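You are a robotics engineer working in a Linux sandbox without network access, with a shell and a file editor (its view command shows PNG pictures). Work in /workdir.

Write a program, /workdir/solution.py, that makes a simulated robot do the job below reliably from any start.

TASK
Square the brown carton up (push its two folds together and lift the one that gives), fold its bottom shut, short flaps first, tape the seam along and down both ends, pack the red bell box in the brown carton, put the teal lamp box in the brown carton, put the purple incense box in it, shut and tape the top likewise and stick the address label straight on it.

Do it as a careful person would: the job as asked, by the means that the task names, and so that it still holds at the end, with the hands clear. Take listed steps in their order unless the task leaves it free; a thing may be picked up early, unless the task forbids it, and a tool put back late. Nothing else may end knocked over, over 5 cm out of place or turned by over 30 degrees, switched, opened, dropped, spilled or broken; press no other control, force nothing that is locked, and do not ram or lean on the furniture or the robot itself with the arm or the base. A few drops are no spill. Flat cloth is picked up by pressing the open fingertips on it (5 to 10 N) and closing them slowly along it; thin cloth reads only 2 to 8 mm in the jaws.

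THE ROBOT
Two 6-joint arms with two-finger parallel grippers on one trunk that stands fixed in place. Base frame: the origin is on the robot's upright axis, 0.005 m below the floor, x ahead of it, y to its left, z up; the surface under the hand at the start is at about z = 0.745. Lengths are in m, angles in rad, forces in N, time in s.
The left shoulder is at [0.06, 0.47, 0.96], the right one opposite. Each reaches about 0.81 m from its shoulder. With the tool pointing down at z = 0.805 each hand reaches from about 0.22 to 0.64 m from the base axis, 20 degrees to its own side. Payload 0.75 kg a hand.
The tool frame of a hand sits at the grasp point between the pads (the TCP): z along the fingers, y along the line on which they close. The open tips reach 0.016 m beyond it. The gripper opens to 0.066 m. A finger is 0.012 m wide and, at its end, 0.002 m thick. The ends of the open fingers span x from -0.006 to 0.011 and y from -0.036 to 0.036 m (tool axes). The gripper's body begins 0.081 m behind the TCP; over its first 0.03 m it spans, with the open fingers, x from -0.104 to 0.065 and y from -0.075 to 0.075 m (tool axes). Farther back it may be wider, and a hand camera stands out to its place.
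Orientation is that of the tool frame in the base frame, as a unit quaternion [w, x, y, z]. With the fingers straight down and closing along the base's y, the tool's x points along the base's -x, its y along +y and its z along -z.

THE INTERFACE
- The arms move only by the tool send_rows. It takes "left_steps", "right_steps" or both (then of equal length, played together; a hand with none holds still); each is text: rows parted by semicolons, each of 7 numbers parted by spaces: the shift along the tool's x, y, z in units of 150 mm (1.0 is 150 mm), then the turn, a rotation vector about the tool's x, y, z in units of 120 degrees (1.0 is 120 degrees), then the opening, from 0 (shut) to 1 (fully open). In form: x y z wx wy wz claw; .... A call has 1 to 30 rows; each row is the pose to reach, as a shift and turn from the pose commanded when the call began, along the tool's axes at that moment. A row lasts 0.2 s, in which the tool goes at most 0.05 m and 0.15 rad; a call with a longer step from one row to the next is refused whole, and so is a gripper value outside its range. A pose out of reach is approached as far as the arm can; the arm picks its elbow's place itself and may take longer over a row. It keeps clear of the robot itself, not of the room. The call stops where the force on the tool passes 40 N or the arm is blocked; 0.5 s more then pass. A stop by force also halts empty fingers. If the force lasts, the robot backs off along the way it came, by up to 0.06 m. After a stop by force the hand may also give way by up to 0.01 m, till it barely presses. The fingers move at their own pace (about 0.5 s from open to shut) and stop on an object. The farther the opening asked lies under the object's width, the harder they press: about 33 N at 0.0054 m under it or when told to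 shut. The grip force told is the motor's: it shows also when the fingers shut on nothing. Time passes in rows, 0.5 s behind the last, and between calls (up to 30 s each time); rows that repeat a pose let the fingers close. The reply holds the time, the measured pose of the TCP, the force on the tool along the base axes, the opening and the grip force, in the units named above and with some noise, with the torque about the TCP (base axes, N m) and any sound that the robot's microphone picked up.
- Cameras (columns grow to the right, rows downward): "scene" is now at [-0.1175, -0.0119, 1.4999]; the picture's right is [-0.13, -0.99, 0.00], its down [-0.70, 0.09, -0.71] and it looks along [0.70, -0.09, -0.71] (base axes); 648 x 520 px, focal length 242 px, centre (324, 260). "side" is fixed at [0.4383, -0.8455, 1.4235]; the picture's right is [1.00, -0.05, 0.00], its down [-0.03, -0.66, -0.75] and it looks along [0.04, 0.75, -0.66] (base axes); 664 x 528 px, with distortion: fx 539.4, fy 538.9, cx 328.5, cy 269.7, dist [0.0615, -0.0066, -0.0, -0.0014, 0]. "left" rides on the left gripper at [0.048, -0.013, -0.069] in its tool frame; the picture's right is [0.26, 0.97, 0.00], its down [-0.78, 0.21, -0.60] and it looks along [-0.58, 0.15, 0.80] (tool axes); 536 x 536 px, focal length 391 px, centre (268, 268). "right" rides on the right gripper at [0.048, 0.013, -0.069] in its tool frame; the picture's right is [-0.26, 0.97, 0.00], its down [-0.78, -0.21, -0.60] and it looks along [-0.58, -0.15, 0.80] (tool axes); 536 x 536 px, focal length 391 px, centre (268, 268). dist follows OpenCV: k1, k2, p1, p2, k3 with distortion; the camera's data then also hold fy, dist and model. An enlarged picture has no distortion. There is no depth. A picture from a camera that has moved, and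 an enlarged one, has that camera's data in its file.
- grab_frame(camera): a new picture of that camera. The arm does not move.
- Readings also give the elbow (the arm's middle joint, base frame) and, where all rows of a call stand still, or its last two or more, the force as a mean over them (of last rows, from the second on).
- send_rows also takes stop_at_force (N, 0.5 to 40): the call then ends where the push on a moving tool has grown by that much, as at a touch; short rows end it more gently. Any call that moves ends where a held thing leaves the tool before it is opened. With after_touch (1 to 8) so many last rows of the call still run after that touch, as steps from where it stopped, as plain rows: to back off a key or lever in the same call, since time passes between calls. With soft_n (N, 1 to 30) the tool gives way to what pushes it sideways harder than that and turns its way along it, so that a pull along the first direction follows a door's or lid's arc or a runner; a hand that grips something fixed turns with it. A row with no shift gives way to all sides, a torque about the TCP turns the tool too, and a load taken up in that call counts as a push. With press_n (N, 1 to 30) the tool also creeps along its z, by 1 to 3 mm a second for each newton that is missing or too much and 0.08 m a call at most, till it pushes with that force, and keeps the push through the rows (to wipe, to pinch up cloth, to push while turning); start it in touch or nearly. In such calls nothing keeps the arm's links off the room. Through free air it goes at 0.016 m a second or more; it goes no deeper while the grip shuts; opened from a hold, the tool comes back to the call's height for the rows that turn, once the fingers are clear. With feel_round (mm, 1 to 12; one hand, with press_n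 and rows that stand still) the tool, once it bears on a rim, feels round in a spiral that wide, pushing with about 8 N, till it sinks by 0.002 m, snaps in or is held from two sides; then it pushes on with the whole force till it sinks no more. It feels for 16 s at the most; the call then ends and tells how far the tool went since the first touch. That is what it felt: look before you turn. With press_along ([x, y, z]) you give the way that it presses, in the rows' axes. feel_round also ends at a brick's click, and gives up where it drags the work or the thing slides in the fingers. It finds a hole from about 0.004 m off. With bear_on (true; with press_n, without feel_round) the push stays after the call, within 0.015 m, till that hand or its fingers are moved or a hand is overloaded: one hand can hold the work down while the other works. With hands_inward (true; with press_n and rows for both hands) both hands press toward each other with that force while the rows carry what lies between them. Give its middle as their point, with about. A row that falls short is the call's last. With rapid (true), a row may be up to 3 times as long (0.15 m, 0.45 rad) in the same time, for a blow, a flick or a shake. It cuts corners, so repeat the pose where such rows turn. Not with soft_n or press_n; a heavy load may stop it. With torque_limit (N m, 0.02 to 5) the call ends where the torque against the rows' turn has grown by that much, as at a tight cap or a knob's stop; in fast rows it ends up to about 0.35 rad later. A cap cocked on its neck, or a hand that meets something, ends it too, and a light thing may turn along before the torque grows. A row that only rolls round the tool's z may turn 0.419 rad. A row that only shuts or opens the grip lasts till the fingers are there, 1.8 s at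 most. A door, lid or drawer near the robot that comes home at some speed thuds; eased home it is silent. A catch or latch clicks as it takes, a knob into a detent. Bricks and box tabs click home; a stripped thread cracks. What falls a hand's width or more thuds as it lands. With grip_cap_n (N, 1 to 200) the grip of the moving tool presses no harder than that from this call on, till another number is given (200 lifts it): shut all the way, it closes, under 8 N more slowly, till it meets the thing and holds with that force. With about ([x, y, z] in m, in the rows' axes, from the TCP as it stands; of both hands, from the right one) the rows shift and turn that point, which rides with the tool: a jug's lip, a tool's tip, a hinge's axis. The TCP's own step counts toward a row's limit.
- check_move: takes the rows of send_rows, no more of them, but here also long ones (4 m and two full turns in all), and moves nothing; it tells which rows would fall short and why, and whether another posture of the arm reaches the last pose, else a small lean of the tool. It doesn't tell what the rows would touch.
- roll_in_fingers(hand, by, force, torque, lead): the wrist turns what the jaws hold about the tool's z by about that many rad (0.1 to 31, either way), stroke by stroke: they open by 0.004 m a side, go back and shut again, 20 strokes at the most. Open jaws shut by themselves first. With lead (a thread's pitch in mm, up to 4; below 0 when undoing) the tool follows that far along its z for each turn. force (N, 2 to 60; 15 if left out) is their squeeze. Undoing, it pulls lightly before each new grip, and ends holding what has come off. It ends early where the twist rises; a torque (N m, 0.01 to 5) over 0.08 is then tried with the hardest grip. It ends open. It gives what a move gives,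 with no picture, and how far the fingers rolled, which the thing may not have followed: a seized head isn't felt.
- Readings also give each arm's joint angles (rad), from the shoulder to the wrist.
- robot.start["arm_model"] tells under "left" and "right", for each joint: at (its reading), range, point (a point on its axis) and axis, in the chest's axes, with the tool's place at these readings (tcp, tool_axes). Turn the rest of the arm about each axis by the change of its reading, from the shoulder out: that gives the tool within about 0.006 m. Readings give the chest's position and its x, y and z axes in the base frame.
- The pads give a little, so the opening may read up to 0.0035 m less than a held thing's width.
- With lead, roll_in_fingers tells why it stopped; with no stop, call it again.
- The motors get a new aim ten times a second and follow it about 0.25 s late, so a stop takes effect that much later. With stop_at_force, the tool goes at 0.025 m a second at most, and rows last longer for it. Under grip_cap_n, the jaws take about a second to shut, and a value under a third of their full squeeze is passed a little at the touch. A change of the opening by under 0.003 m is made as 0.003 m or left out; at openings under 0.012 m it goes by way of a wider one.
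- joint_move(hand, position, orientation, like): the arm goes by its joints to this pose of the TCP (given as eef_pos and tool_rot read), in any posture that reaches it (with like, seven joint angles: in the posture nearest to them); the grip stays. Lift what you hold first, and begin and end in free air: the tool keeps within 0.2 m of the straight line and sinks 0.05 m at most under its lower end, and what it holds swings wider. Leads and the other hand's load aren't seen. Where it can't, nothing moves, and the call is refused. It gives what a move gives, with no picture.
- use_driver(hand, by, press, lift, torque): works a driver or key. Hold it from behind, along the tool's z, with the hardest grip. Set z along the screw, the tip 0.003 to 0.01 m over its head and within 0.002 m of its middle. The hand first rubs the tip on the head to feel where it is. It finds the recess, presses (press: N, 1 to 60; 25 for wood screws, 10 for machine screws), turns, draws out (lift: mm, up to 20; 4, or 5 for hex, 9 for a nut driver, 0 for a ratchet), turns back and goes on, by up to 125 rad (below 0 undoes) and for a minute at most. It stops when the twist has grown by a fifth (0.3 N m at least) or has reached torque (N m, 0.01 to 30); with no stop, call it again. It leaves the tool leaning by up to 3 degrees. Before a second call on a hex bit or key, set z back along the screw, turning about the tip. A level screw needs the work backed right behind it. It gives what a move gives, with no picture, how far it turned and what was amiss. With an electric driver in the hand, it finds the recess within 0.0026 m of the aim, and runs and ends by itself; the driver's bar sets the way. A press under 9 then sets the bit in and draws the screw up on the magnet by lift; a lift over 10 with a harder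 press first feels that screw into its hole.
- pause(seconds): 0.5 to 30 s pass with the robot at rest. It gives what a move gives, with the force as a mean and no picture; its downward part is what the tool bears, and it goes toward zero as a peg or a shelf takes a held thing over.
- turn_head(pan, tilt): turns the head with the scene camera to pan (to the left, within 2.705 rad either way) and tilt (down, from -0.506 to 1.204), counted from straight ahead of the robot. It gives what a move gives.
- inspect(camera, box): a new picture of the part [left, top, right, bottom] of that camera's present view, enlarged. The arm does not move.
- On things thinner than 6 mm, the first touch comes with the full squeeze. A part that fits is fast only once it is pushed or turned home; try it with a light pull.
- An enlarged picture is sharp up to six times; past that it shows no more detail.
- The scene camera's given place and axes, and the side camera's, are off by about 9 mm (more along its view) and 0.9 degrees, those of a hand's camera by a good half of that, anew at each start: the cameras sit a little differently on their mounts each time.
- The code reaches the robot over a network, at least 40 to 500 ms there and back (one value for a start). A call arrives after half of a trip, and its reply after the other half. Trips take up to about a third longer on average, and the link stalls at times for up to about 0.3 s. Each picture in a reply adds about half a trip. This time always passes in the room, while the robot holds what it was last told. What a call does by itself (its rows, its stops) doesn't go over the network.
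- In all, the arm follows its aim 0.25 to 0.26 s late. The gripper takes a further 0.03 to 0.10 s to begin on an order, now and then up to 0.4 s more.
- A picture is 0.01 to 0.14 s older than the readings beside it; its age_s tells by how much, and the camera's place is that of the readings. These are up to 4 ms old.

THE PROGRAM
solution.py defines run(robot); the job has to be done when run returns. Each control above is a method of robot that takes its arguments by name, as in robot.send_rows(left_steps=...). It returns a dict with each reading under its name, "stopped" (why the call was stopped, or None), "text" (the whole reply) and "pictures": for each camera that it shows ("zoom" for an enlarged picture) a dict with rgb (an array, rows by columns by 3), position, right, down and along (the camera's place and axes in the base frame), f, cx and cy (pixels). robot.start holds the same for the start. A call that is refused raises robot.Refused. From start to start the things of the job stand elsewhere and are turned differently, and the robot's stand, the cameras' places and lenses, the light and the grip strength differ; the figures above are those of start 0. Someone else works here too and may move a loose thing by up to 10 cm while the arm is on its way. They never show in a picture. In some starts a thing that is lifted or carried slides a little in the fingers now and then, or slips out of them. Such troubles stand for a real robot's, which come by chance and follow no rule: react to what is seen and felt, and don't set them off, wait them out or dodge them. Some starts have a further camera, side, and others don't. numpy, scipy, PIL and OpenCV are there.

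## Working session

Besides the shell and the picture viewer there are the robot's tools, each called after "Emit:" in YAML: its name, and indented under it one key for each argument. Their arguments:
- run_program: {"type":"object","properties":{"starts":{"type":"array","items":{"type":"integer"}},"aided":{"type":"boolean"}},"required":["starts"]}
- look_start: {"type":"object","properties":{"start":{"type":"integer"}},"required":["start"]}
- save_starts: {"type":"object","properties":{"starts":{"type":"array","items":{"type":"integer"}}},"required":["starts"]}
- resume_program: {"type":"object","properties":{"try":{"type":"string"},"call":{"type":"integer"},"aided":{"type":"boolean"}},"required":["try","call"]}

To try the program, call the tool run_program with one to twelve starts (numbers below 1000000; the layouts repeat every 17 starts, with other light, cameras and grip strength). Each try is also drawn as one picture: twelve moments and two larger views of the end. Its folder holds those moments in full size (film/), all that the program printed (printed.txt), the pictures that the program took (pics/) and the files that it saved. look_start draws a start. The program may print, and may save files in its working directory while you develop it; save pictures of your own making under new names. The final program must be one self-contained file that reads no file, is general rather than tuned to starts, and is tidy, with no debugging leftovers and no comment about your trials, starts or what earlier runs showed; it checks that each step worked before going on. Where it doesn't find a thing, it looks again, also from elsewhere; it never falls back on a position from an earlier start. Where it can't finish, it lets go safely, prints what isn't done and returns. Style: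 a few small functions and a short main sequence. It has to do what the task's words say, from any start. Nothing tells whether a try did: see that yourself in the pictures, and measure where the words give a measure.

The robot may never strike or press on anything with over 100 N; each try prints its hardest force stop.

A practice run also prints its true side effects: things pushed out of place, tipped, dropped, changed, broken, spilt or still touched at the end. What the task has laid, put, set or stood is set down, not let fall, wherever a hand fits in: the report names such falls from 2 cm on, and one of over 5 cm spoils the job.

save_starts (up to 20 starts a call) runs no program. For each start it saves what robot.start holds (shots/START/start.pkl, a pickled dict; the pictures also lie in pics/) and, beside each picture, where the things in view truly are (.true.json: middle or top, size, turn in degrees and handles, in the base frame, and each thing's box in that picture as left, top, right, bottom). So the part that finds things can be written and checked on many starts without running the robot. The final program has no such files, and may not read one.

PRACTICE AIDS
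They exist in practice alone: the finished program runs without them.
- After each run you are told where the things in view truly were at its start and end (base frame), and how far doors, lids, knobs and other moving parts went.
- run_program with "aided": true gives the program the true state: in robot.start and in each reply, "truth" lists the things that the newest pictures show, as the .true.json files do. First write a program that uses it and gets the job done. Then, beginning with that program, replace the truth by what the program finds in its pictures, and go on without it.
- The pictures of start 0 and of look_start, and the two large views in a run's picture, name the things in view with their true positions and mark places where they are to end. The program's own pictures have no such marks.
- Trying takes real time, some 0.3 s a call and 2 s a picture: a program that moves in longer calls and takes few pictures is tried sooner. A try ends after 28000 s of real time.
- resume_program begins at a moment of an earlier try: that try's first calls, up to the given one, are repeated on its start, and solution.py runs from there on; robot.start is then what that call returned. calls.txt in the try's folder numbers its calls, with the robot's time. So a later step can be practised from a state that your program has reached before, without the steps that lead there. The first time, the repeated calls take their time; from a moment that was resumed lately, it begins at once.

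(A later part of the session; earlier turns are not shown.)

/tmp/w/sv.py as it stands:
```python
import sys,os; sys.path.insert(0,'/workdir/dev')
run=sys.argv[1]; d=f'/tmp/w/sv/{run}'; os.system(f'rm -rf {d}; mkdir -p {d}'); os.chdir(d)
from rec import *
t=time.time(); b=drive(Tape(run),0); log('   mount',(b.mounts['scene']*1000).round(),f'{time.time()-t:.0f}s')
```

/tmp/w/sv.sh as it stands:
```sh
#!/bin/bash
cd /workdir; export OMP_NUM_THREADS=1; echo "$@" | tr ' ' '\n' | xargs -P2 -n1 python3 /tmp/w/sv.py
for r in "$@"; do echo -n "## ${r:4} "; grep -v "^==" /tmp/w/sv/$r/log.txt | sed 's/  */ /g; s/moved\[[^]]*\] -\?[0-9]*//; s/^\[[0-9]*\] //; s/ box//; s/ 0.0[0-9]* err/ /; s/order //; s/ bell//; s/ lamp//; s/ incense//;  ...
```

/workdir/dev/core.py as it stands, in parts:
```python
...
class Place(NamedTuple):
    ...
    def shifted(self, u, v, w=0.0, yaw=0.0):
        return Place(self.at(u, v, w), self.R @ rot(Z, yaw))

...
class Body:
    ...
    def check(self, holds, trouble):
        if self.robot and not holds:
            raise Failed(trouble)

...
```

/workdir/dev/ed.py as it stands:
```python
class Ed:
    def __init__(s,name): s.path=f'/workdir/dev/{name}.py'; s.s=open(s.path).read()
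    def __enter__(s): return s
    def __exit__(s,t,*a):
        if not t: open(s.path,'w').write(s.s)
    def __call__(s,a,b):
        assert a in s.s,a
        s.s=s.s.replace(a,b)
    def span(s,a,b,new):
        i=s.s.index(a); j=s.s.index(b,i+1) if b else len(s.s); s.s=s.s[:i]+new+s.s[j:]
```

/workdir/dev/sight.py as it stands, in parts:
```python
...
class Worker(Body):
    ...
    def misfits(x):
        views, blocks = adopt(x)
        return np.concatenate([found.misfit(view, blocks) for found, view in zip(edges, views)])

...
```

```bash
cd /workdir; python3 - <<'E'
import sys; sys.path.insert(0,'dev')
from ed import Ed
with Ed('sight') as e:
    e("""            _, share, edges = body.fit(view, flat_shape, mat, 0.06, 9)
            if share > 0.35:""","""            fits = [body.fit(view, flat_shape, mat.shifted(0, 0, height), 0.06, 9) for height in np.linspace(-0.03, 0.03, 7)]
            _, share, edges = max(fits, key=lambda fit: fit[1])
            if share > 0.45:""")
    e("body.check(np.median(np.abs(misfits(x))) < 0.6,","body.check(np.median(np.abs(misfits(x))) < 0.6 and np.abs(x).max() < 5,")
E
time /tmp/w/sv.sh 094_start45 094_start40 094_start46 094_start35 | cut -c1-330; grep -h gauge /tmp/w/sv/094*/log.txt
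```

```text
## start45 
## start40 
## start46 
## start35 Traceback (most recent call last):
  File "/tmp/w/sv.py", line 4, in <module>
    t=time.time(); b=drive(Tape(run),0); log('   mount',(b.mounts['scene']*1000).round(),f'{time.time()-t:.0f}s')
                           ~~~~^^^^^
  File "/workdir/dev/rec.py", line 39, in __init__
    s.all=[]; f=open(f'/workdir/runs/{run}/replies.pkl','rb')
                ~~~~^^^^^^^^^^^^^^^^^^^^^^^^^^^^^^^^^^^^^^^^^
FileNotFoundError: [Errno 2] No such file or directory: '/workdir/runs/<function run at 0x7f36eb9f36a0>/replies.pkl'
Traceback (most recent call last):
  File "/tmp/w/sv.py", line 4, in <module>
    t=time.time(); b=drive(Tape(run),0); log('   mount',(b.mounts['scene']*1000).round(),f'{time.time()-t:.0f}s')
                           ~~~~^^^^^
  File "/workdir/dev/rec.py", line 39, in __init__
    s.all=[]; f=open(f'/workdir/runs/{run}/replies.pkl','rb')
                ~~~~^^^^^^^^^^^^^^^^^^^^^^^^^^^^^^^^^^^^^^^^^
FileNotFoundError: [Errno 2] No such file or directory: '/workdir/runs/<function run at 0x7fa3a19af6a0>/replies.pkl'
Traceback (most recent call last):
  File "/tmp/w/sv.py", line 4, in <module>
    t=time.time(); b=drive(Tape(run),0); log('   mount',(b.mounts['scene']*1000).round(),f'{time.time()-t:.0f}s')
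                           ~~~~^^^^^
  File "/workdir/dev/rec.py", line 39, in __init__
    s.all=[]; f=open(f'/workdir/runs/{run}/replies.pkl','rb')
                ~~~~^^^^^^^^^^^^^^^^^^^^^^^^^^^^^^^^^^^^^^^^^
FileNotFoundError: [Errno 2] No such file or directory: '/workdir/runs/<function run at 0x7f132792f6a0>/replies.pkl'
Traceback (most recent call last):
  File "/tmp/w/sv.py", line 4, in <module>
    t=time.time(); b=drive(Tape(run),0); log('   mount',(b.mounts['scene']*1000).round(),f'{time.time()-t:.0f}s')
                           ~~~~^^^^^
  File "/workdir/dev/rec.py", line 39, in __init__
    s.all=[]; f=open(f'/workdir/runs/{run}/replies.pkl','rb')
                ~~~~^^^^^^^^^^^^^^^^^^^^^^^^^^^^^^^^^^^^^^^^^
FileNotFoundError: [Errno 2] No such file or directory: '/workdir/runs/<function run at 0x7f5714e336a0>/replies.pkl'
grep: /tmp/w/sv/094_start45/log.txt: No such file or directory
grep: /tmp/w/sv/094_start40/log.txt: No such file or directory
grep: /tmp/w/sv/094_start46/log.txt: No such file or directory
grep: /tmp/w/sv/094_start35/log.txt: No such file or directory

real	0m0.890s
user	0m1.444s
sys	0m0.176s
grep: /tmp/w/sv/094*/log.txt: No such file or directory
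```

Emit:
resume_program:
  try: "094_start36"
  call: 499
  aided: true

```text
start 36: the program ran to its end; ended at 1528 s after 26 calls; force stops 0; side effects: none; picture: runs/095_start36/film.png
truly, at the start (base frame, m): brown carton middle [0.491, -0.129, 0.747], turned -85.0 degrees; red bell box middle [0.504, 0.203, 0.794], turned -81.0 degrees; brown carton inside top [0.447, -0.132, 0.833], turned -85.0 degrees; teal lamp box middle [0.521, 0.104, 0.787], turned -81.0 degrees; purple incense box middle [0.596, 0.167, 0.775], turned -81.0 degrees; address label middle [0.374, 0.131, 0.832], turned -81.0 degrees; label feeder middle [0.4, 0.135, 0.794], turned -81.0 degrees; brown carton left bottom flap middle [0.398, -0.101, 0.754], turned to 0.0 degrees (shut 90.0, open 0.0); brown carton front bottom flap middle [0.397, -0.136, 0.747], turned to 0.0 degrees (shut 90.0, open 0.0); order board middle [0.468, 0.146, 0.751], turned -81.0 degrees; brown carton back bottom flap middle [0.411, -0.306, 0.756], turned to 0.0 degrees (shut 90.0, open 0.0); brown carton left wall middle [0.488, -0.094, 0.754], turned to 2.0 degrees (shut 90.0, open 0.0); brown carton right bottom flap middle [0.418, -0.34, 0.75], turned to -0.0 degrees (shut 90.0, open 0.0); brown carton back wall middle [0.505, -0.298, 0.756], turned to 178.0 degrees (shut 90.0, open 0.0); brown carton right wall middle [0.507, -0.333, 0.75], turned to 2.0 degrees (shut 90.0, open 0.0); brown carton left top flap middle [0.578, -0.087, 0.754], turned to 0.0 degrees (shut 90.0, open 0.0)
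truly, at the end (base frame, m): brown carton middle [0.517, -0.123, 0.797], turned -70.0 degrees; red bell box middle [0.473, -0.086, 0.789], turned -67.0 degrees; brown carton inside top [0.436, -0.153, 0.753], turned -70.0 degrees; teal lamp box middle [0.491, -0.143, 0.778], turned -159.0 degrees; purple incense box middle [0.394, -0.138, 0.77], turned -69.0 degrees; address label middle [0.39, -0.159, 0.85], turned -160.0 degrees; brown carton right top flap middle [0.463, -0.229, 0.844], turned to 90.0 degrees (shut 90.0, open 0.0); brown carton right wall middle [0.479, -0.269, 0.797], turned to 88.5 degrees (shut 90.0, open 0.0); brown carton back top flap middle [0.396, -0.172, 0.848], turned to 90.2 degrees (shut 90.0, open 0.0); brown carton front top flap middle [0.477, -0.138, 0.848], turned to 90.2 degrees (shut 90.0, open 0.0); red tape gun middle [0.553, -0.545, 0.786], turned 11.0 degrees; brown carton back wall middle [0.356, -0.187, 0.797], turned to 91.5 degrees (shut 90.0, open 0.0); brown carton right bottom flap middle [0.463, -0.229, 0.75], turned to 89.7 degrees (shut 90.0, open 0.0); brown carton left top flap middle [0.41, -0.081, 0.844], turned to 90.0 degrees (shut 90.0, open 0.0); label feeder middle [0.4, 0.135, 0.794], turned -81.0 degrees; tape gun board middle [0.58, -0.535, 0.751], turned -81.0 degrees
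truly, parts that move: brown carton left bottom flap turns from 90 (shut) to 0 (open) degrees: 0 at the start, 0 to 104.5 on the way, 89.7 at the end; brown carton front bottom flap turns from 90 (shut) to 0 (open) degrees: 0 at the start, -0.9 to 90.3 on the way, 90 at the end; brown carton back bottom flap turns from 90 (shut) to 0 (open) degrees: 0 at the start, -2 to 90.3 on the way, 90 at the end; brown carton left wall turns from 90 (shut) to 0 (open) degrees: 2 at the start, 2 to 135 on the way, 88.5 at the end; brown carton right bottom flap turns from 90 (shut) to 0 (open) degrees: -0 at the start, -0 to 148.8 on the way, 89.7 at the end; brown carton back wall turns from 90 (shut) to 0 (open) degrees: 178 at the start, 45 to 178 on the way, 91.5 at the end; brown carton right wall turns from 90 (shut) to 0 (open) degrees: 2 at the start, 2 to 135 on the way, 88.5 at the end; brown carton left top flap turns from 90 (shut) to 0 (open) degrees: 0 at the start, 0 to 100.5 on the way, 90 at the end
```

```bash
cd /workdir && ls && cat build.sh && cat dev/stub.py && cat dev/rec.py && ls runs 2>/dev/null | tail -20; wc -l dev/*.py
```

```text
__pycache__
brief.sh
build.sh
dev
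final.py
mont.py
odd.sh
pics
runs
shots
show.sh
solution.py
start0
tr.sh
#!/bin/bash
# assemble the final program as final.py
cd /workdir; (cat dev/core.py; echo; tail -n +2 dev/sight.py; echo; tail -n +2 dev/stages.py) > final.py; python3 -m py_compile final.py && wc final.py
import sys; sys.path.insert(0,'/workdir/dev')
from rec import *
def run(robot): drive(robot)
"""Record / replay robot replies, stage-wise resume (practice only)."""
import pickle,os,time,copy,traceback,glob,sys
import numpy as np
from stages import *
import sight,stages,core
Arm.taken=None
np.set_printoptions(precision=4, suppress=True, linewidth=200)
def log(*a):
    with open('log.txt','a') as f: print(*a,file=f)
class Rec:
    def __init__(s,robot,n=0):
        s.robot,s.start,s.Refused,s.n,s.truth=robot,robot.start,robot.Refused,n,{}; s.f=open('replies.pkl','wb'); s.keep('start',{},s.start)
    def keep(s,name,k,r):
        if s.f: pickle.dump((name,k,r),s.f); s.f.flush()
        s.time=r.get('time_s',getattr(s,'time',0))
        for t in r.get('truth') or []: s.truth[t['name']]=dict(t,n=s.n)
    time=0
    def __getattr__(s,name):
        if name.startswith('_'): raise AttributeError(name)
        def f(**k):
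            try: r=getattr(s.robot,name)(**k)
            except s.Refused as e: log(f'[{s.n}] REFUSED',name,e); raise
            s.n+=1; s.keep(name,k,r)
            extra=[l for l in r['text'].split('\n') if not l.startswith(('left_','right_','chest','head pan','time_s','left joints allow','right joints allow','taken','stops so far','stopped in')) and 'of its own' not in l]
            if extra and all('heard: rip' in x and 'snap' not in x for x in extra) and not r['stopped']: extra=[]
            if extra or r['stopped']: log(f'[{s.n}] {where()}:',r['stopped'] or '',*extra)
            if 'left_eef_pos' in r:
                with open('trace.txt','a') as g: print(s.n,round(s.time),where(),*[f"| {a[0]} F{np.round(r[a+'_wrist_force']).astype(int)} w{r[a+'_width']*1000:.0f}" for a in ('left','right')],s.parts(),file=g)
            return r
        return f
    def parts(s):
        c=s.truth.get('brown carton')
        return (f"{c['centre']} y{c['yaw']} t{c['tilt']} " if c and c['n']==s.n else '')+' '.join(''.join(w[0] for w in k.split()[2:])+f"={t['now']:.0f}" for k,t in sorted(s.truth.items()) if 'now' in t and t['n']==s.n and abs(t['now'])>1.5 and k[13:] not in('back wall','right wall'))
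def where():
    return '/'.join(f'{x.name}:{x.lineno}' for x in [x for x in traceback.extract_stack() if 'stages' in x.filename and x.name[0]!='<'][-1:])
class Tape:
    Refused=KeyError
    def __init__(s,run):
        s.all=[]; f=open(f'/workdir/runs/{run}/replies.pkl','rb')
        try:
            while 1: s.all.append(pickle.load(f))
        except EOFError: pass
        s.start=s.all[0][2]; s.i=0
    def __getattr__(s,name):
        if name.startswith('_'): raise AttributeError(name)
        def f(**k):
            pic=lambda n:n in('inspect','grab_frame')
            if pic(name):
                s.i+=1
                while not pic(s.all[s.i][0]): s.i+=1
                return s.all[s.i][2]
            while s.i+1<len(s.all) and not pic(s.all[s.i+1][0]): s.i+=1
            return next(r for n,_,r in s.all[s.i::-1] if not pic(n))
        return f
def az(P): return np.degrees(np.arctan2(P.R[1,0],P.R[0,0]))
def draw(view,blocks,hiders,name,edges=None):
    im=np.ascontiguousarray(view.rgb[...,::-1]); o,sp,n=outline(view,blocks,hiders)
    for p in view.pixels(on_blocks(blocks,o,sp)): cv2.circle(im,tuple((p*16).astype(int).tolist()),10,(255,0,0),-1,cv2.LINE_AA,4)
    os.makedirs(os.path.dirname(name),exist_ok=True); cv2.imwrite(name,im)
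def instrument(R):
    rf,fd,ch=sight.refine,Worker.find,Body.choose; last={}
    def refine(view,shape,*a):
        out=rf(view,shape,*a); last['s']=last.get('s',[])+[round(float(out[1]),2)]
        if len(a[3])<6: draw(view,shape(*out[0]),a[2],f'p/{R.n:03d}.png')
        return out
    def find(b,name,shape,guess,*a,**k):
        if not b.robot: return fd(b,name,shape,guess,*a,**k)
        last['s']=[]
        try: out=fd(b,name,shape,guess,*a,**k)
        except Failed: log(f'[{R.n}] NOT FOUND',name,last['s']); raise
        P=out[0]; d=P.within(guess); t=R.truth.get({'tape gun':'red tape gun','tape gun in the hand':'red tape gun'}.get(name,'brown carton' if 'carton' in name else name)); err=''
        if t and t['n']>=R.n-2:
            G=getattr(b,'gauge',BASE); c=G.at(*np.ravel(t.get('handles') or t['centre'])); e=P.p-c
            if 'standing' in name:
                far=WIDE*rot(Z,out[1])@X+[0,CARD/2,0]; e=min((P.at(*s*far[:2],-HALF)-c for s in(1,-1)),key=norm)
            err=f"err{(e*1000).round().astype(int)[:3 if 'hand' in name or 'standing' in name else 2]} {(az(P)-az(G)-t['yaw']+45)%90-45:.0f}"
        log(f'[{R.n}] {name}',last['s'],f'moved{(d.p*1000).round().astype(int)[:2]} {az(d):.0f}',*[round(float(x),3 if x<1 else 1) for x in out[1:]],err,R.parts().split(' t')[-1] if 'carton' in name else '')
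        return out
    def choose(b,step,options):
        t=time.process_time(); o=ch(b,step,options)
        if b.robot:
            P=o if isinstance(o,Place) else None
            log('   chose',getattr(step,'func',step).__name__,(P.within(b.board).p[:2].round(2),round(az(P.within(b.board))),'az',round(az(P))) if P else [x for x in o if not isinstance(x,Place)] if isinstance(o,tuple) else o,'room',round(1000*b.rehearse(step,o)),f'cpu {time.process_time()-t:.0f}')
        return o
    def calibrate(b,mat):
        M=sight.calibrate(b,mat); c=R.truth.get('brown carton')
        if c:
            w=R.truth.get('brown carton right wall'); d=np.subtract(w['centre'],c['centre']) if w else rot(Z,c['yaw'])@X
            b.gauge=M@BASE.within(Place(np.r_[c['centre'][:2],M.p[2]],rot(Z,np.degrees(np.arctan2(d[1],d[0]))))); log('   gauge',((M.p-c['centre']+.00175*Z)*1000).round(1),round(az(b.gauge),2),(1000*b.left.stand).round(),(1000*b.right.stand).round())
        return M
    rl=stages.roll
    def roll(b,*rows):
        n=rl(b,*rows)
        if b.robot and (n or len(rows[-1])>4): log(f'[{R.n}] rips',n,gun_truth(b,R))
        return n
    stages.roll=roll
    sight.refine,Worker.find,Body.choose,stages.calibrate=refine,find,choose,calibrate
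STEPS=['survey','square','set_square','fold_flaps','take_gun','lay_tape','return_gun','turn_upright','pack','fold_flaps','take_gun','lay_tape','return_gun','stick_label']
def state_file(robot):
    t=robot.start.get('time_s',1e9); s=os.getcwd().split('_')[-1]
    if t<1: return None
    return min(sorted(glob.glob(f'/workdir/runs/*_{s}/state_*_t*.pkl'))[::-1],key=lambda f:abs(float(f[:-4].split('_t')[-1])-t))
def drive(robot,last=99):
    resume=state_file(robot)
    if resume: log('resume',resume[14:],robot.start.get('time_s'))
    if resume:
        k,n,state=pickle.load(open(resume,'rb')); R=Rec(robot,n); instrument(R)
        b=Worker.__new__(Worker); b.angle=2; b.__dict__.update(state); b.robot=R; b.blocks.update(gun_blocks(b.gun) if 'gun' in b.blocks and 'roll' not in b.blocks else {})
    else: k=0; R=Rec(robot); instrument(R); b=Worker(R)
    for i in range(k,min(last+1,len(STEPS))):
        pickle.dump((i,R.n,{a:v for a,v in b.__dict__.items() if a!='robot'}),open(f'state_{i}_{R.n}_t{R.time:.1f}.pkl','wb'))
        log(f'== {i} {STEPS[i]} call {R.n} t={R.time:.0f}')
        try: getattr(stages,STEPS[i])(b)
        except Exception as e:
            log('FAILED',repr(e),' < '.join(f'{x.name}:{x.lineno}' for x in traceback.extract_tb(e.__traceback__)[::-1] if 'rec.py' not in x.filename),R.parts()); break
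        b.wait(0.5)
    else: pickle.dump((i+1,R.n,{a:v for a,v in b.__dict__.items() if a!='robot'}),open(f'state_{i+1}_{R.n}_t{R.time:.1f}.pkl','wb')); log(f'== end call {R.n} t={R.time:.0f}')
    return b
def restore(robot):
    k,n,state=pickle.load(open(state_file(robot),'rb')); R=Rec(robot,n); instrument(R)
    b=Worker.__new__(Worker); b.__dict__.update(state); b.robot=R; return b,R
def gun_truth(b,R):
    """true roller place/swing in the carton's axes, and what the arm believes"""
    t=R.truth['red tape gun']; G,top=b.gauge,b.top; h=(G.at(*t['handles'][0])-top.p)@top.R; d=(G.at(*t['centre'])-top.p)@top.R-h; a=np.arctan2(d[0],-d[2])-np.arctan2(17,93.5)
    q=h+.234*np.array([np.sin(a),0,-np.cos(a)])-.033*np.array([np.cos(a),0,np.sin(a)]); q[1]+=2.5*(d[1]-.0005)
    P=(b.right.pose@b.right.gun); g=P.shifted(*ROLLER).within(top); f=lambda x:','.join(str(round(1000*y)) for y in x)
    return f"fk {f(g.p)} {np.degrees(np.arctan2(g.u[0],-g.u[2])):.0f} true {f(q)} {np.degrees(a):.0f} dh {f(h-P.within(top).p)} F{f(b.right.force/1000)}"
088_start34
088_start35
088_start36
088_start38
088_start40
088_start45
089_start34
090_start34
091_start36
092_start35
092_start36
092_start40
092_start45
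093_start45
094_start35
094_start36
094_start40
094_start45
094_start46
095_start36
    16 dev/calfit.py
    21 dev/calfit2.py
   484 dev/core.py
   266 dev/core_v1.py
   103 dev/dbg.py
    25 dev/diag.py
    15 dev/dry.py
    10 dev/ed.py
    12 dev/fk.py
    16 dev/handview.py
    85 dev/kin.py
     7 dev/kp.py
    19 dev/layouts.py
   111 dev/lib.py
    28 dev/ortho.py
    56 dev/plan.py
    60 dev/pnp.py
   127 dev/rec.py
    37 dev/servo.py
    21 dev/servofit.py
   343 dev/sight.py
   302 dev/sight_v1.py
   653 dev/stages.py
   158 dev/stages_v1.py
     3 dev/stub.py
  2978 total
```

```bash
cd /workdir && cat dev/core.py
```

```text
import copy
import itertools
import re
from contextlib import suppress
from functools import partial
from typing import NamedTuple

import cv2
import numpy as np
from scipy.optimize import least_squares
from scipy.spatial.transform import Rotation

X, Y, Z = np.eye(3)


class Failed(Exception):
    """A step of the job could not be done."""


# ---------------------------------------------------------------- geometry

def norm(v):
    return np.linalg.norm(v, axis=-1)


def unit(v):
    return np.asarray(v, float) / norm(v)[..., None]


def turn(vector):
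    vector = np.array(vector, float)
    return Rotation.from_rotvec(vector.reshape(-1, 3)).as_matrix().reshape(*vector.shape, 3)


def rot(axis, degrees):
    return turn(unit(axis) * np.radians(degrees))


def rotvec(R):
    return Rotation.from_matrix(R).as_rotvec()


def frame(z, y):
    """Tool axes with the fingers along z that close along y."""
    z = unit(z)
    y = unit(y - z * (y @ z))
    return np.column_stack([np.cross(y, z), y, z])


def aimed(direction, pitch):
    """Tool axes that point along a level direction, pitch degrees downward, with level jaws."""
    side = np.cross(Z, direction)
    return rot(side, pitch) @ frame(direction, side)


class Place(NamedTuple):
    """Where a thing is. For things on the table u points to the right and v away from the robot."""
    p: np.ndarray
    R: np.ndarray
    u = property(lambda self: self.R[:, 0])
    v = property(lambda self: self.R[:, 1])

    def at(self, u, v, w=0.0):
        return self.p + self.R @ [u, v, w]

    def shifted(self, u, v, w=0.0, yaw=0.0):
        return Place(self.at(u, v, w), self.R @ rot(Z, yaw))

    def turned(self, axis, degrees):
        return Place(self.p, self.R @ rot(axis, degrees))

    def nudged(self, change):
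        """This place shifted and turned (by a rotation vector) along its own axes."""
        return Place(self.at(*change[:3]), self.R @ turn(change[3:]))

    def __matmul__(self, inner):
        return Place(self.at(*inner.p), self.R @ inner.R)

    def within(self, outer):
        return Place((self.p - outer.p) @ outer.R, outer.R.T @ self.R)

    def block(self, low, high):
        """The block that spans low to high in this place's axes."""
        return self.at(*np.add(low, high) / 2), self.R, np.subtract(high, low) / 2


BASE = Place(np.zeros(3), np.eye(3))


def clearance(centres, radii, blocks):
    """The least gap between balls (by rows of a path) and blocks."""
    middles, axes, halves = map(np.array, zip(*blocks))
    outside = np.abs(np.einsum("nkbi,bij->nkbj", centres[:, :, None] - middles, axes)) - halves
    gaps = norm(np.maximum(outside, 0)) + np.minimum(outside.max(axis=-1), 0)
    return (gaps - radii[:, None]).min(axis=(1, 2))


# ---------------------------------------------------------------- arms

UPPER, FORE, HAND = np.array([0.06, 0, 0.3]), 0.3, 0.1997
TOOL = np.array([[0, 0, 1], [0, 1, 0], [-1, 0, 0.0]])
LOWEST = np.array([-3.054, -1.815, 0.035, -3.054, -1.832, -3.054])
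HIGHEST = np.array([3.054, 1.221, 3.106, 3.054, 2.199, 3.054])
NEAREST, FARTHEST = 0.135, 0.599
PARKED = np.array([0.2, -0.2, 1.6, 0, 1.1, 0])
JAWS = 0.066
FAST, STEADY, SLOW = 0.025, 0.012, 0.006
# A joint comes to rest off its command by its sag (linear in the levers of elbow,
# wrist, hand and camera) and by its friction, which grows with that sag.
SAG = np.array([[0, 0, 0, 0], [0.0334, -0.0033, 0.0276, -0.0035], [0, -0.0027, 0.028, -0.0077],
                [0, 0, 0.0728, 0.0118], [0, 0, 0.0233, 0.0118], [0, 0, 0, 0.025]])
BIAS = np.array([0, 0.0078, -0.0025, 0, 0, 0])
FRICTION = np.array([0.0028, 0.0107, 0.0053, 0.0032, 0.0043, 0.0038])
LOAD_FRICTION = np.array([0, 0.593, 0.384, 0, 0, 0])
STIFFNESS = np.array([170, 170, 300, 60, 150, 18.0])
# The hand as balls (x, y, z, radius) in the tool's axes: fingers, rail, cameras, wrist.
HAND_BALLS = np.array(
    [[x, side * y, z, r] for x, y, z, r in [(0.003, 0.002, 0.012, 0.005), (0.003, 0.008, -0.012, 0.012),
                                            (-0.008, 0.016, -0.045, 0.013), (0.016, 0.016, -0.045, 0.013),
                                            (-0.008, 0.063, -0.088, 0.014), (0.013, 0.063, -0.088, 0.014),
                                            (0.003, 0.025, -0.095, 0.025)] for side in (1, -1)]
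    + [[0.054, 0.015, -0.08, 0.013], [0.054, -0.015, -0.08, 0.013], [-0.08, 0, -0.105, 0.026],
       [-0.045, 0, -0.115, 0.025], [0, 0, -0.135, 0.035], [0, 0, -0.2, 0.04]])


class Way(NamedTuple):
    """A waypoint: true tool pose, opening on the way there, force to press with and metres a row."""
    p: np.ndarray
    R: np.ndarray
    grip: float
    pace: float = FAST
    push: np.ndarray = np.zeros(3)

    def moved(self, shift, pace=FAST):
        return Way(self.p + shift, self.R, self.grip, pace)


def tips(point, R, grip, pace=FAST, push=np.zeros(3), finger=0):
    """The waypoint that puts the fingertips' middle (or one finger, +1 or -1) on a point."""
    return Way(point - R @ [0.003, finger * grip * JAWS / 2, 0.016], R, grip, pace, push)


def rows_between(a, b):
    return int(np.ceil(max(norm(b.p - a.p) / b.pace, norm(rotvec(a.R.T @ b.R)) / (0.04 + 4 * b.pace), 1e-6)))


def between(a, b, rows):
    """Places, axes and pushes from waypoint a (left out) to b."""
    share = np.arange(1, rows + 1)[:, None] / rows
    return a.p + share * (b.p - a.p), a.R @ turn(share * rotvec(a.R.T @ b.R)), a.push + share * (b.push - a.push)


class Arm:
    """One arm: its true pose, and the commands that bring it to a true pose."""
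    shoulder = property(lambda self: self.stand + [0.06, 0.47 * self.side, 0.96])

    def __init__(self, name, reply):
        self.name = name
        self.side = 1 if name == "left" else -1
        self.signs = np.array([-self.side, 1, 1, -self.side, 1, -self.side])
        self.offsets, self.stand = np.zeros(6), np.zeros(3)
        self.weight, self.load, self.taken = 0.0, np.zeros((0, 4)), None
        self.grip = self.held = min(1.0, reply[name + "_width"] / JAWS)
        self.read(reply)
        self.halt()

    def read(self, reply):
        w, x, y, z = reply[self.name + "_tool_rot"]
        self.told = Place(self.stand + reply[self.name + "_eef_pos"], Rotation.from_quat([x, y, z, w]).as_matrix())
        self.q = np.delete(reply[self.name + "_joint angles"], 2) * self.signs
        if abs(self.q[4]) > 0.1:
            self.q = self.angles(self.told.p[None], self.told.R[None], self.q)[0]
        self.width = reply[self.name + "_width"]
        self.force = np.array(reply[self.name + "_wrist_force"])

    def halt(self):
        """Aim at staying where the arm is."""
        self.target, self.heading = self.q + self.offsets, np.zeros(6)
        self.aim, = self.commands(self.target[None], np.zeros((1, 3)))

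    def reach(self, p, R):
        return norm(p - HAND * R[..., 2] - self.shoulder)

    @property
    def pose(self):
        return Place(*self.chain(self.q + self.offsets)[:2])

    @property
    def lag(self):
        return self.pose.p - self.goal.p

    @property
    def goal(self):
        return Way(*self.chain(self.target)[:2], self.grip, FAST, self.push)

    def chain(self, q):
        """Tool place and axes, each joint's axis, the elbow and the wrist at joint angles q."""
        q = np.moveaxis(q, -1, 0)[..., None]
        waist = turn(q[0] * Z)
        elbow = self.shoulder + waist @ turn(q[1] * Y) @ UPPER
        fore = waist @ turn((q[1] + q[2] - np.pi / 2) * Y)
        wrist = elbow + FORE * fore[..., 0]
        rolled = fore @ turn(q[3] * X)
        hand = rolled @ turn(q[4] * Y) @ turn(q[5] * X)
        axes = [waist[..., 2], waist[..., 1], waist[..., 1], fore[..., 0], rolled[..., 1], hand[..., 0]]
        return wrist + HAND * hand[..., 0], hand @ TOOL, np.stack(axes, axis=-2), elbow, wrist

    def angles(self, p, R, before):
        """The joint angles along a path of tool poses, going on from the angles before."""
        wrist = p - HAND * R[..., 2] - self.shoulder
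        upper, bend = norm(UPPER), np.arctan2(UPPER[0], UPPER[2])
        far = np.clip(norm(wrist), 0.02, upper + FORE - 1e-6)
        waist = np.arctan2(wrist[:, 1], wrist[:, 0])
        lift = np.arctan2(norm(wrist[:, :2]), wrist[:, 2]) - bend
        lift -= np.arccos((upper ** 2 + far ** 2 - FORE ** 2) / (2 * upper * far))
        elbow = np.pi + bend - np.arccos((upper ** 2 + FORE ** 2 - far ** 2) / (2 * upper * FORE))
        M = turn(np.outer(np.pi / 2 - lift - elbow, Y)) @ turn(np.outer(-waist, Z)) @ R @ TOOL.T
        plain = np.arctan2(M[:, 1, 0], -M[:, 2, 0])
        roll = np.unwrap(np.r_[before[3], plain], period=np.pi)[1:]
        tilt = np.arccos(np.clip(M[:, 0, 0], -1, 1)) * np.cos(roll - plain)
        spin = np.unwrap(np.r_[before[5], np.arctan2(M[:, 0, 1], M[:, 0, 2]) + roll - plain])[1:]
        return np.column_stack([waist, lift, elbow, roll, tilt, spin])

    def room(self, p, R, q):
        """How far a path stays from the ends of the arm's reach and joints, in metres (a radian as 0.1)."""
        reach, motors = self.reach(p, R), q - self.offsets
        jerk = np.abs(np.diff(q, axis=0, prepend=q[:1])).max()
        return min(FARTHEST - 0.01 * self.weight - reach.max(), reach.min() - NEAREST, 0.1 * (0.9 - jerk),
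                   0.1 * np.minimum(motors - LOWEST, HIGHEST - motors).min() - 0.003)

    def posture(self, ways):
        """The joint angles at the first waypoint from which the arm follows them all best."""
        parts = [between(a, b, rows_between(a, b)) for a, b in zip(ways[:1] + ways, ways)]
        p, R, _ = map(np.concatenate, zip(*parts))
        paths = [self.angles(p, R, [0, 0, 0, roll, 0, 0]) for roll in (-np.pi / 2, np.pi / 2)]
        return max(paths, key=lambda q: min(self.room(p, R, q), 0.02) - 0.001 * norm(q[0] - self.target))[0]

    def balls(self, q, loaded=True):
        """Balls round the hand, its load and the forearm along a joint path."""
        p, R, _, elbow, wrist = self.chain(q)
        balls = np.vstack([HAND_BALLS, self.load[:None if loaded else 0]])
        balls[:8, 1] += np.sign(balls[:8, 1]) * self.grip * JAWS / 2
        forearm = wrist[:, None] + np.linspace(0.2, 1, 5)[:, None] * (elbow - wrist)[:, None]
        return np.hstack([p[:, None] + balls[:, :3] @ R.transpose(0, 2, 1), forearm]), np.r_[balls[:, 3], [0.035] * 5]

    def commands(self, q, push):
        """The poses to ask for so that the true joints follow q and the tool presses with push."""
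        p, R, axes, elbow, wrist = self.chain(q)
        shoulder = np.broadcast_to(self.shoulder, p.shape)
        joints = np.stack([shoulder, shoulder, elbow, wrist, wrist, wrist], axis=1)
        levers = [spot[:, None] - joints for spot in (elbow, wrist, wrist + 0.1 * R[..., 2])] + [-0.1 * R[:, None, :, 0]]
        sag = sum(share * np.cross(lever, axes)[..., 2] for share, lever in zip(SAG.T, levers))
        effort = (np.cross(axes, p[:, None] - joints) * (push + self.weight * Z)[:, None]).sum(axis=-1) / STIFFNESS
        headings = []
        for change in np.diff(q, axis=0, prepend=self.target[None]):
            self.heading = np.clip(self.heading + change / 0.002, -1, 1)
            headings.append(self.heading)
        self.target, self.push = q[-1], push[-1]
        friction = np.array(headings) * (FRICTION + LOAD_FRICTION * np.abs(sag))
        asked = q - self.offsets - sag - BIAS + effort + friction
        return list(map(Place, *self.chain(asked)[:2]))


class Body:
    """The robot with both arms. Without a robot it only rehearses and notes the room that it had."""
    arms = property(lambda self: (self.left, self.right))

    def __init__(self, robot):
        self.robot = robot
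        self.left, self.right = Arm("left", robot.start), Arm("right", robot.start)
        self.blocks = {"platform": BASE.block((-0.5, -0.6, 0), (0.175, 0.6, 0.833)),
                       "mast": BASE.block((-0.3, -0.1, 0), (-0.06, 0.1, 1.6)),
                       "left shoulder": BASE.block((0, 0.41, 0), (0.12, 0.53, 0.98)),
                       "right shoulder": BASE.block((0, -0.53, 0), (0.12, -0.41, 0.98))}
        self.work = []
        self.room, self.heard = np.inf, []

    def call(self, control, **arguments):
        reply = getattr(self.robot, control)(**arguments)
        self.heard += re.findall(r"\b(?:rip|snap)\b", reply["text"])
        if "left_eef_pos" in reply:
            self.left.read(reply)
            self.right.read(reply)
        return reply

    def check(self, holds, trouble):
        if self.robot and not holds:
            raise Failed(trouble)

    def forget(self, *names):
        self.blocks = {name: block for name, block in self.blocks.items() if name not in names}

    def other(self, arm):
        return self.left if arm is self.right else self.right

    def rehearse(self, step, *arguments):
        """The least room, in metres, that the arms would have in a step; below zero it cannot be done."""
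        double = copy.copy(self)
        double.robot, double.room, double.blocks = None, np.inf, dict(self.blocks)
        double.left, double.right = copy.copy(self.left), copy.copy(self.right)
        with suppress(Failed):
            step(double, *arguments)
        return double.room

    def choose(self, step, options):
        """The first of the options that leaves ample room in a step, or else the one that leaves most."""
        best, widest = None, -0.003
        for option in options:
            room = self.rehearse(step, option)
            if room > widest:
                best, widest = option, room
            if widest > 0.012:
                break
        if best is None:
            self.room = -1
            raise Failed("there is no place where the arms can work")
        return best

    def best(self, step, options):
        return step(self, self.choose(step, options))

    def insist(self, arm, step, *arguments):
        """Do a step. Where a thing slips or the hand is stopped, let go, draw back and begin it again."""
        for _ in range(3 if self.robot else 0):
            with suppress(Failed):
                return step(self, *arguments)
            self.withdraw(arm)
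        return step(self, *arguments)

    def withdraw(self, arm):
        """Put what the hand still holds back where it was taken, let go and park."""
        if arm.taken and arm.width > 0.002:
            with suppress(Failed):
                self.go(arm, arm.taken.moved(max(0, arm.goal.p[2] - arm.taken.p[2]) * Z, STEADY), arm.taken.moved(0, SLOW))
        arm.weight, arm.load = 0.0, np.zeros((0, 4))
        self.open(arm, min(1, max(arm.grip, arm.held) + 0.2))
        with suppress(Failed):
            self.go(arm, arm.goal.moved(0.04 * (Z - arm.goal.R[:, 2]), STEADY))
        self.park(arm)

    def gaps(self, arm, q, working=False):
        """How far an arm stays from the things and the other arm along a joint path. At work its fingers may touch."""
        centres, radii = arm.balls(q)
        centres, radii, work = (centres[:, 4:], radii[4:], []) if working else (centres, radii, self.work)
        others, sizes = self.other(arm).balls(self.other(arm).target[None])
        apart = norm(centres[:, :, None] - others) - radii[:, None] - sizes
        return np.minimum(apart.min(axis=(1, 2)), clearance(centres, radii, [*self.blocks.values(), *work]))

    def route(self, arm, last):
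        """A joint path to the angles last that keeps off the things, the work and the other arm."""
        first, chance = arm.target, np.random.default_rng(0)
        vias = first + np.sort(chance.random((1500, 2, 6)), axis=1) * (last - first)
        vias += chance.normal(size=(1500, 2, 6)) * chance.random((1500, 1, 1)) * [0.4, 0.7, 0.7, 0.2, 0.5, 0]
        vias = np.clip(vias, LOWEST + 0.2, HIGHEST - 0.2)
        plans = [np.array([first, last])] + [np.array([first, *via, last]) for via in vias]
        ends = self.gaps(arm, plans[0])
        paces = np.array([0.06, 0.06, 0.07, 0.11, 0.11, 0.13])
        best, widest = None, -np.inf
        for plan in sorted(plans, key=lambda plan: norm(np.diff(plan, axis=0) / paces).sum()):
            q = np.vstack([np.linspace(a, b, int(norm((b - a) / paces)) + 2)[1:] for a, b in zip(plan, plan[1:])])
            rows = np.arange(len(q))
            wanted = np.minimum(0.03, np.minimum(ends[0] + 0.003 * rows, ends[1] + 0.003 * rows[::-1]) - 0.002)
            spare = min((self.gaps(arm, q) - wanted).min(), arm.room(*arm.chain(q)[:2], q) + 0.003)
            if spare > widest:
                best, widest = q, spare
            if spare >= 0:
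                break
        if widest < -0.015:
            raise Failed(f"the {arm.name} arm finds no free way")
        return best

    def enter(self, arm, ways):
        """Go through free air to the first waypoint, in a posture that suits the others too."""
        last = arm.posture(ways)
        self.open(arm, ways[0].grip)
        self.allow(arm, ways[0].p[None], ways[0].R[None], last[None])
        self.swing(arm, last)

    def park(self, arm):
        self.swing(arm, PARKED * [-arm.side, 1, 1, 1, 1, 1])

    def swing(self, arm, last):
        if self.robot:
            q = self.route(arm, last)
            self.send({arm: arm.commands(q, np.zeros((len(q), 3)))})
            self.settle(arm)
        arm.target = last

    def settle(self, arm):
        """Bring the motors to their aim by a joint move, since rows count from a command that drifts and that a stop resets."""
        x, y, z, w = Rotation.from_matrix(arm.aim.R).as_quat().tolist()
        with suppress(self.robot.Refused):
            self.call("joint_move", hand=arm.name, position=(arm.aim.p - arm.stand).tolist(), orientation=[w, x, y, z],
                      like=np.insert(arm.q * arm.signs, 2, 0).tolist())

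    def allow(self, arm, p, R, q):
        room = arm.room(p, R, q)
        if not self.robot:
            gap = self.gaps(arm, q, working=True).min()
            self.room = room = min(self.room, room, max(gap, gap / 4))
        if room < -0.003:
            raise Failed(f"the {arm.name} hand cannot reach its work")

    def move(self, ways):
        """Lead the arms together through their lists of waypoints; the jaws change while they stand."""
        parts, last = {arm: [] for arm in ways}, {arm: arm.goal for arm in ways}
        for ends in zip(*ways.values()):
            ends = dict(zip(ways, ends))
            for arm, end in ends.items():
                if end.grip != arm.grip:
                    self.follow(parts)
                    self.open(arm, end.grip)
            rows = max(rows_between(last[arm], ends[arm]) for arm in ways)
            for arm in ways:
                parts[arm].append(between(last[arm], ends[arm], rows))
            last = ends
        self.follow(parts)

    def go(self, arm, *ways):
        self.move({arm: ways})

    def together(self, pairs):
        self.move(dict(zip(self.arms, zip(*pairs))))

    def follow(self, parts):
        commands = {}
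        for arm in filter(parts.get, parts):
            p, R, push = map(np.concatenate, zip(*parts[arm]))
            q = arm.angles(p, R, arm.target)
            self.allow(arm, p, R, q)
            commands[arm], parts[arm] = arm.commands(q, push), []
        if commands:
            self.send(commands)

    def open(self, arm, grip, force=200):
        if grip != arm.grip:
            arm.grip = grip
            self.send({arm: [arm.aim]}, grip_cap_n=force)
            arm.held, arm.taken = arm.width / JAWS, None if grip else arm.goal

    def wait(self, seconds):
        if self.robot:
            self.call("pause", seconds=seconds)

    def send(self, commands, **options):
        """Send the arms' commanded poses. Friction reads as force, most in a stretched arm, so a stop or two are gone past."""
        rows, stops = cut_rows(commands) if self.robot else [], 0
        for arm in [] if self.robot else commands:
            arm.q = arm.target - arm.offsets
        while rows:
            for arm, poses in zip(commands, zip(*rows[:30])):
                numbers = [np.r_[(p - arm.aim.p) @ arm.aim.R / 0.15, np.degrees(rotvec(arm.aim.R.T @ R)) / 120, arm.grip]
                           for p, R in poses]
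                options[arm.name + "_steps"] = ";".join(" ".join(f"{x:.5f}" for x in row) for row in numbers)
            stopped = self.call("send_rows", **options)["stopped"] or ""
            done = int((re.findall(r"row (\d+)", stopped) or [30])[0])
            for arm, pose in zip(commands, rows[:max(done, 1)][-1]):
                arm.aim = pose
            if stopped:
                stops += 1
                stretched = any(arm.name in stopped and arm.reach(*arm.pose) > 0.45 for arm in self.arms)
                self.recover([] if "grip_cap_n" in options or "force" in stopped and stops <= 1 + 2 * stretched else commands)
            rows = rows[done:]

    def recover(self, blocked):
        for arm in blocked:
            arm.halt()
        for arm in self.arms:
            self.settle(arm)
        self.check(not blocked, "a hand was stopped on its way")


def cut_rows(commands):
    """The arms' commanded poses in rows that the robot takes, and in short ones where an arm is nearly stretched."""
    def length(arm, a, b):
        stretch = abs(arm.reach(*a) - arm.reach(*b)) / max(0.002, 0.15 * (0.575 - 0.008 * arm.weight - arm.reach(*a)))
        return max(norm(b.p - a.p) / 0.048, norm(rotvec(a.R.T @ b.R)) / 0.147, stretch)

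    rows, last = [], [arm.aim for arm in commands]
    for poses in zip(*commands.values()):
        n = 1 + int(max(map(length, commands, last, poses)))
        rows += zip(*[map(Place, *between(Way(*a, 0), Way(*b, 0), n)[:2]) for a, b in zip(last, poses)])
        last = poses
    return rows
```

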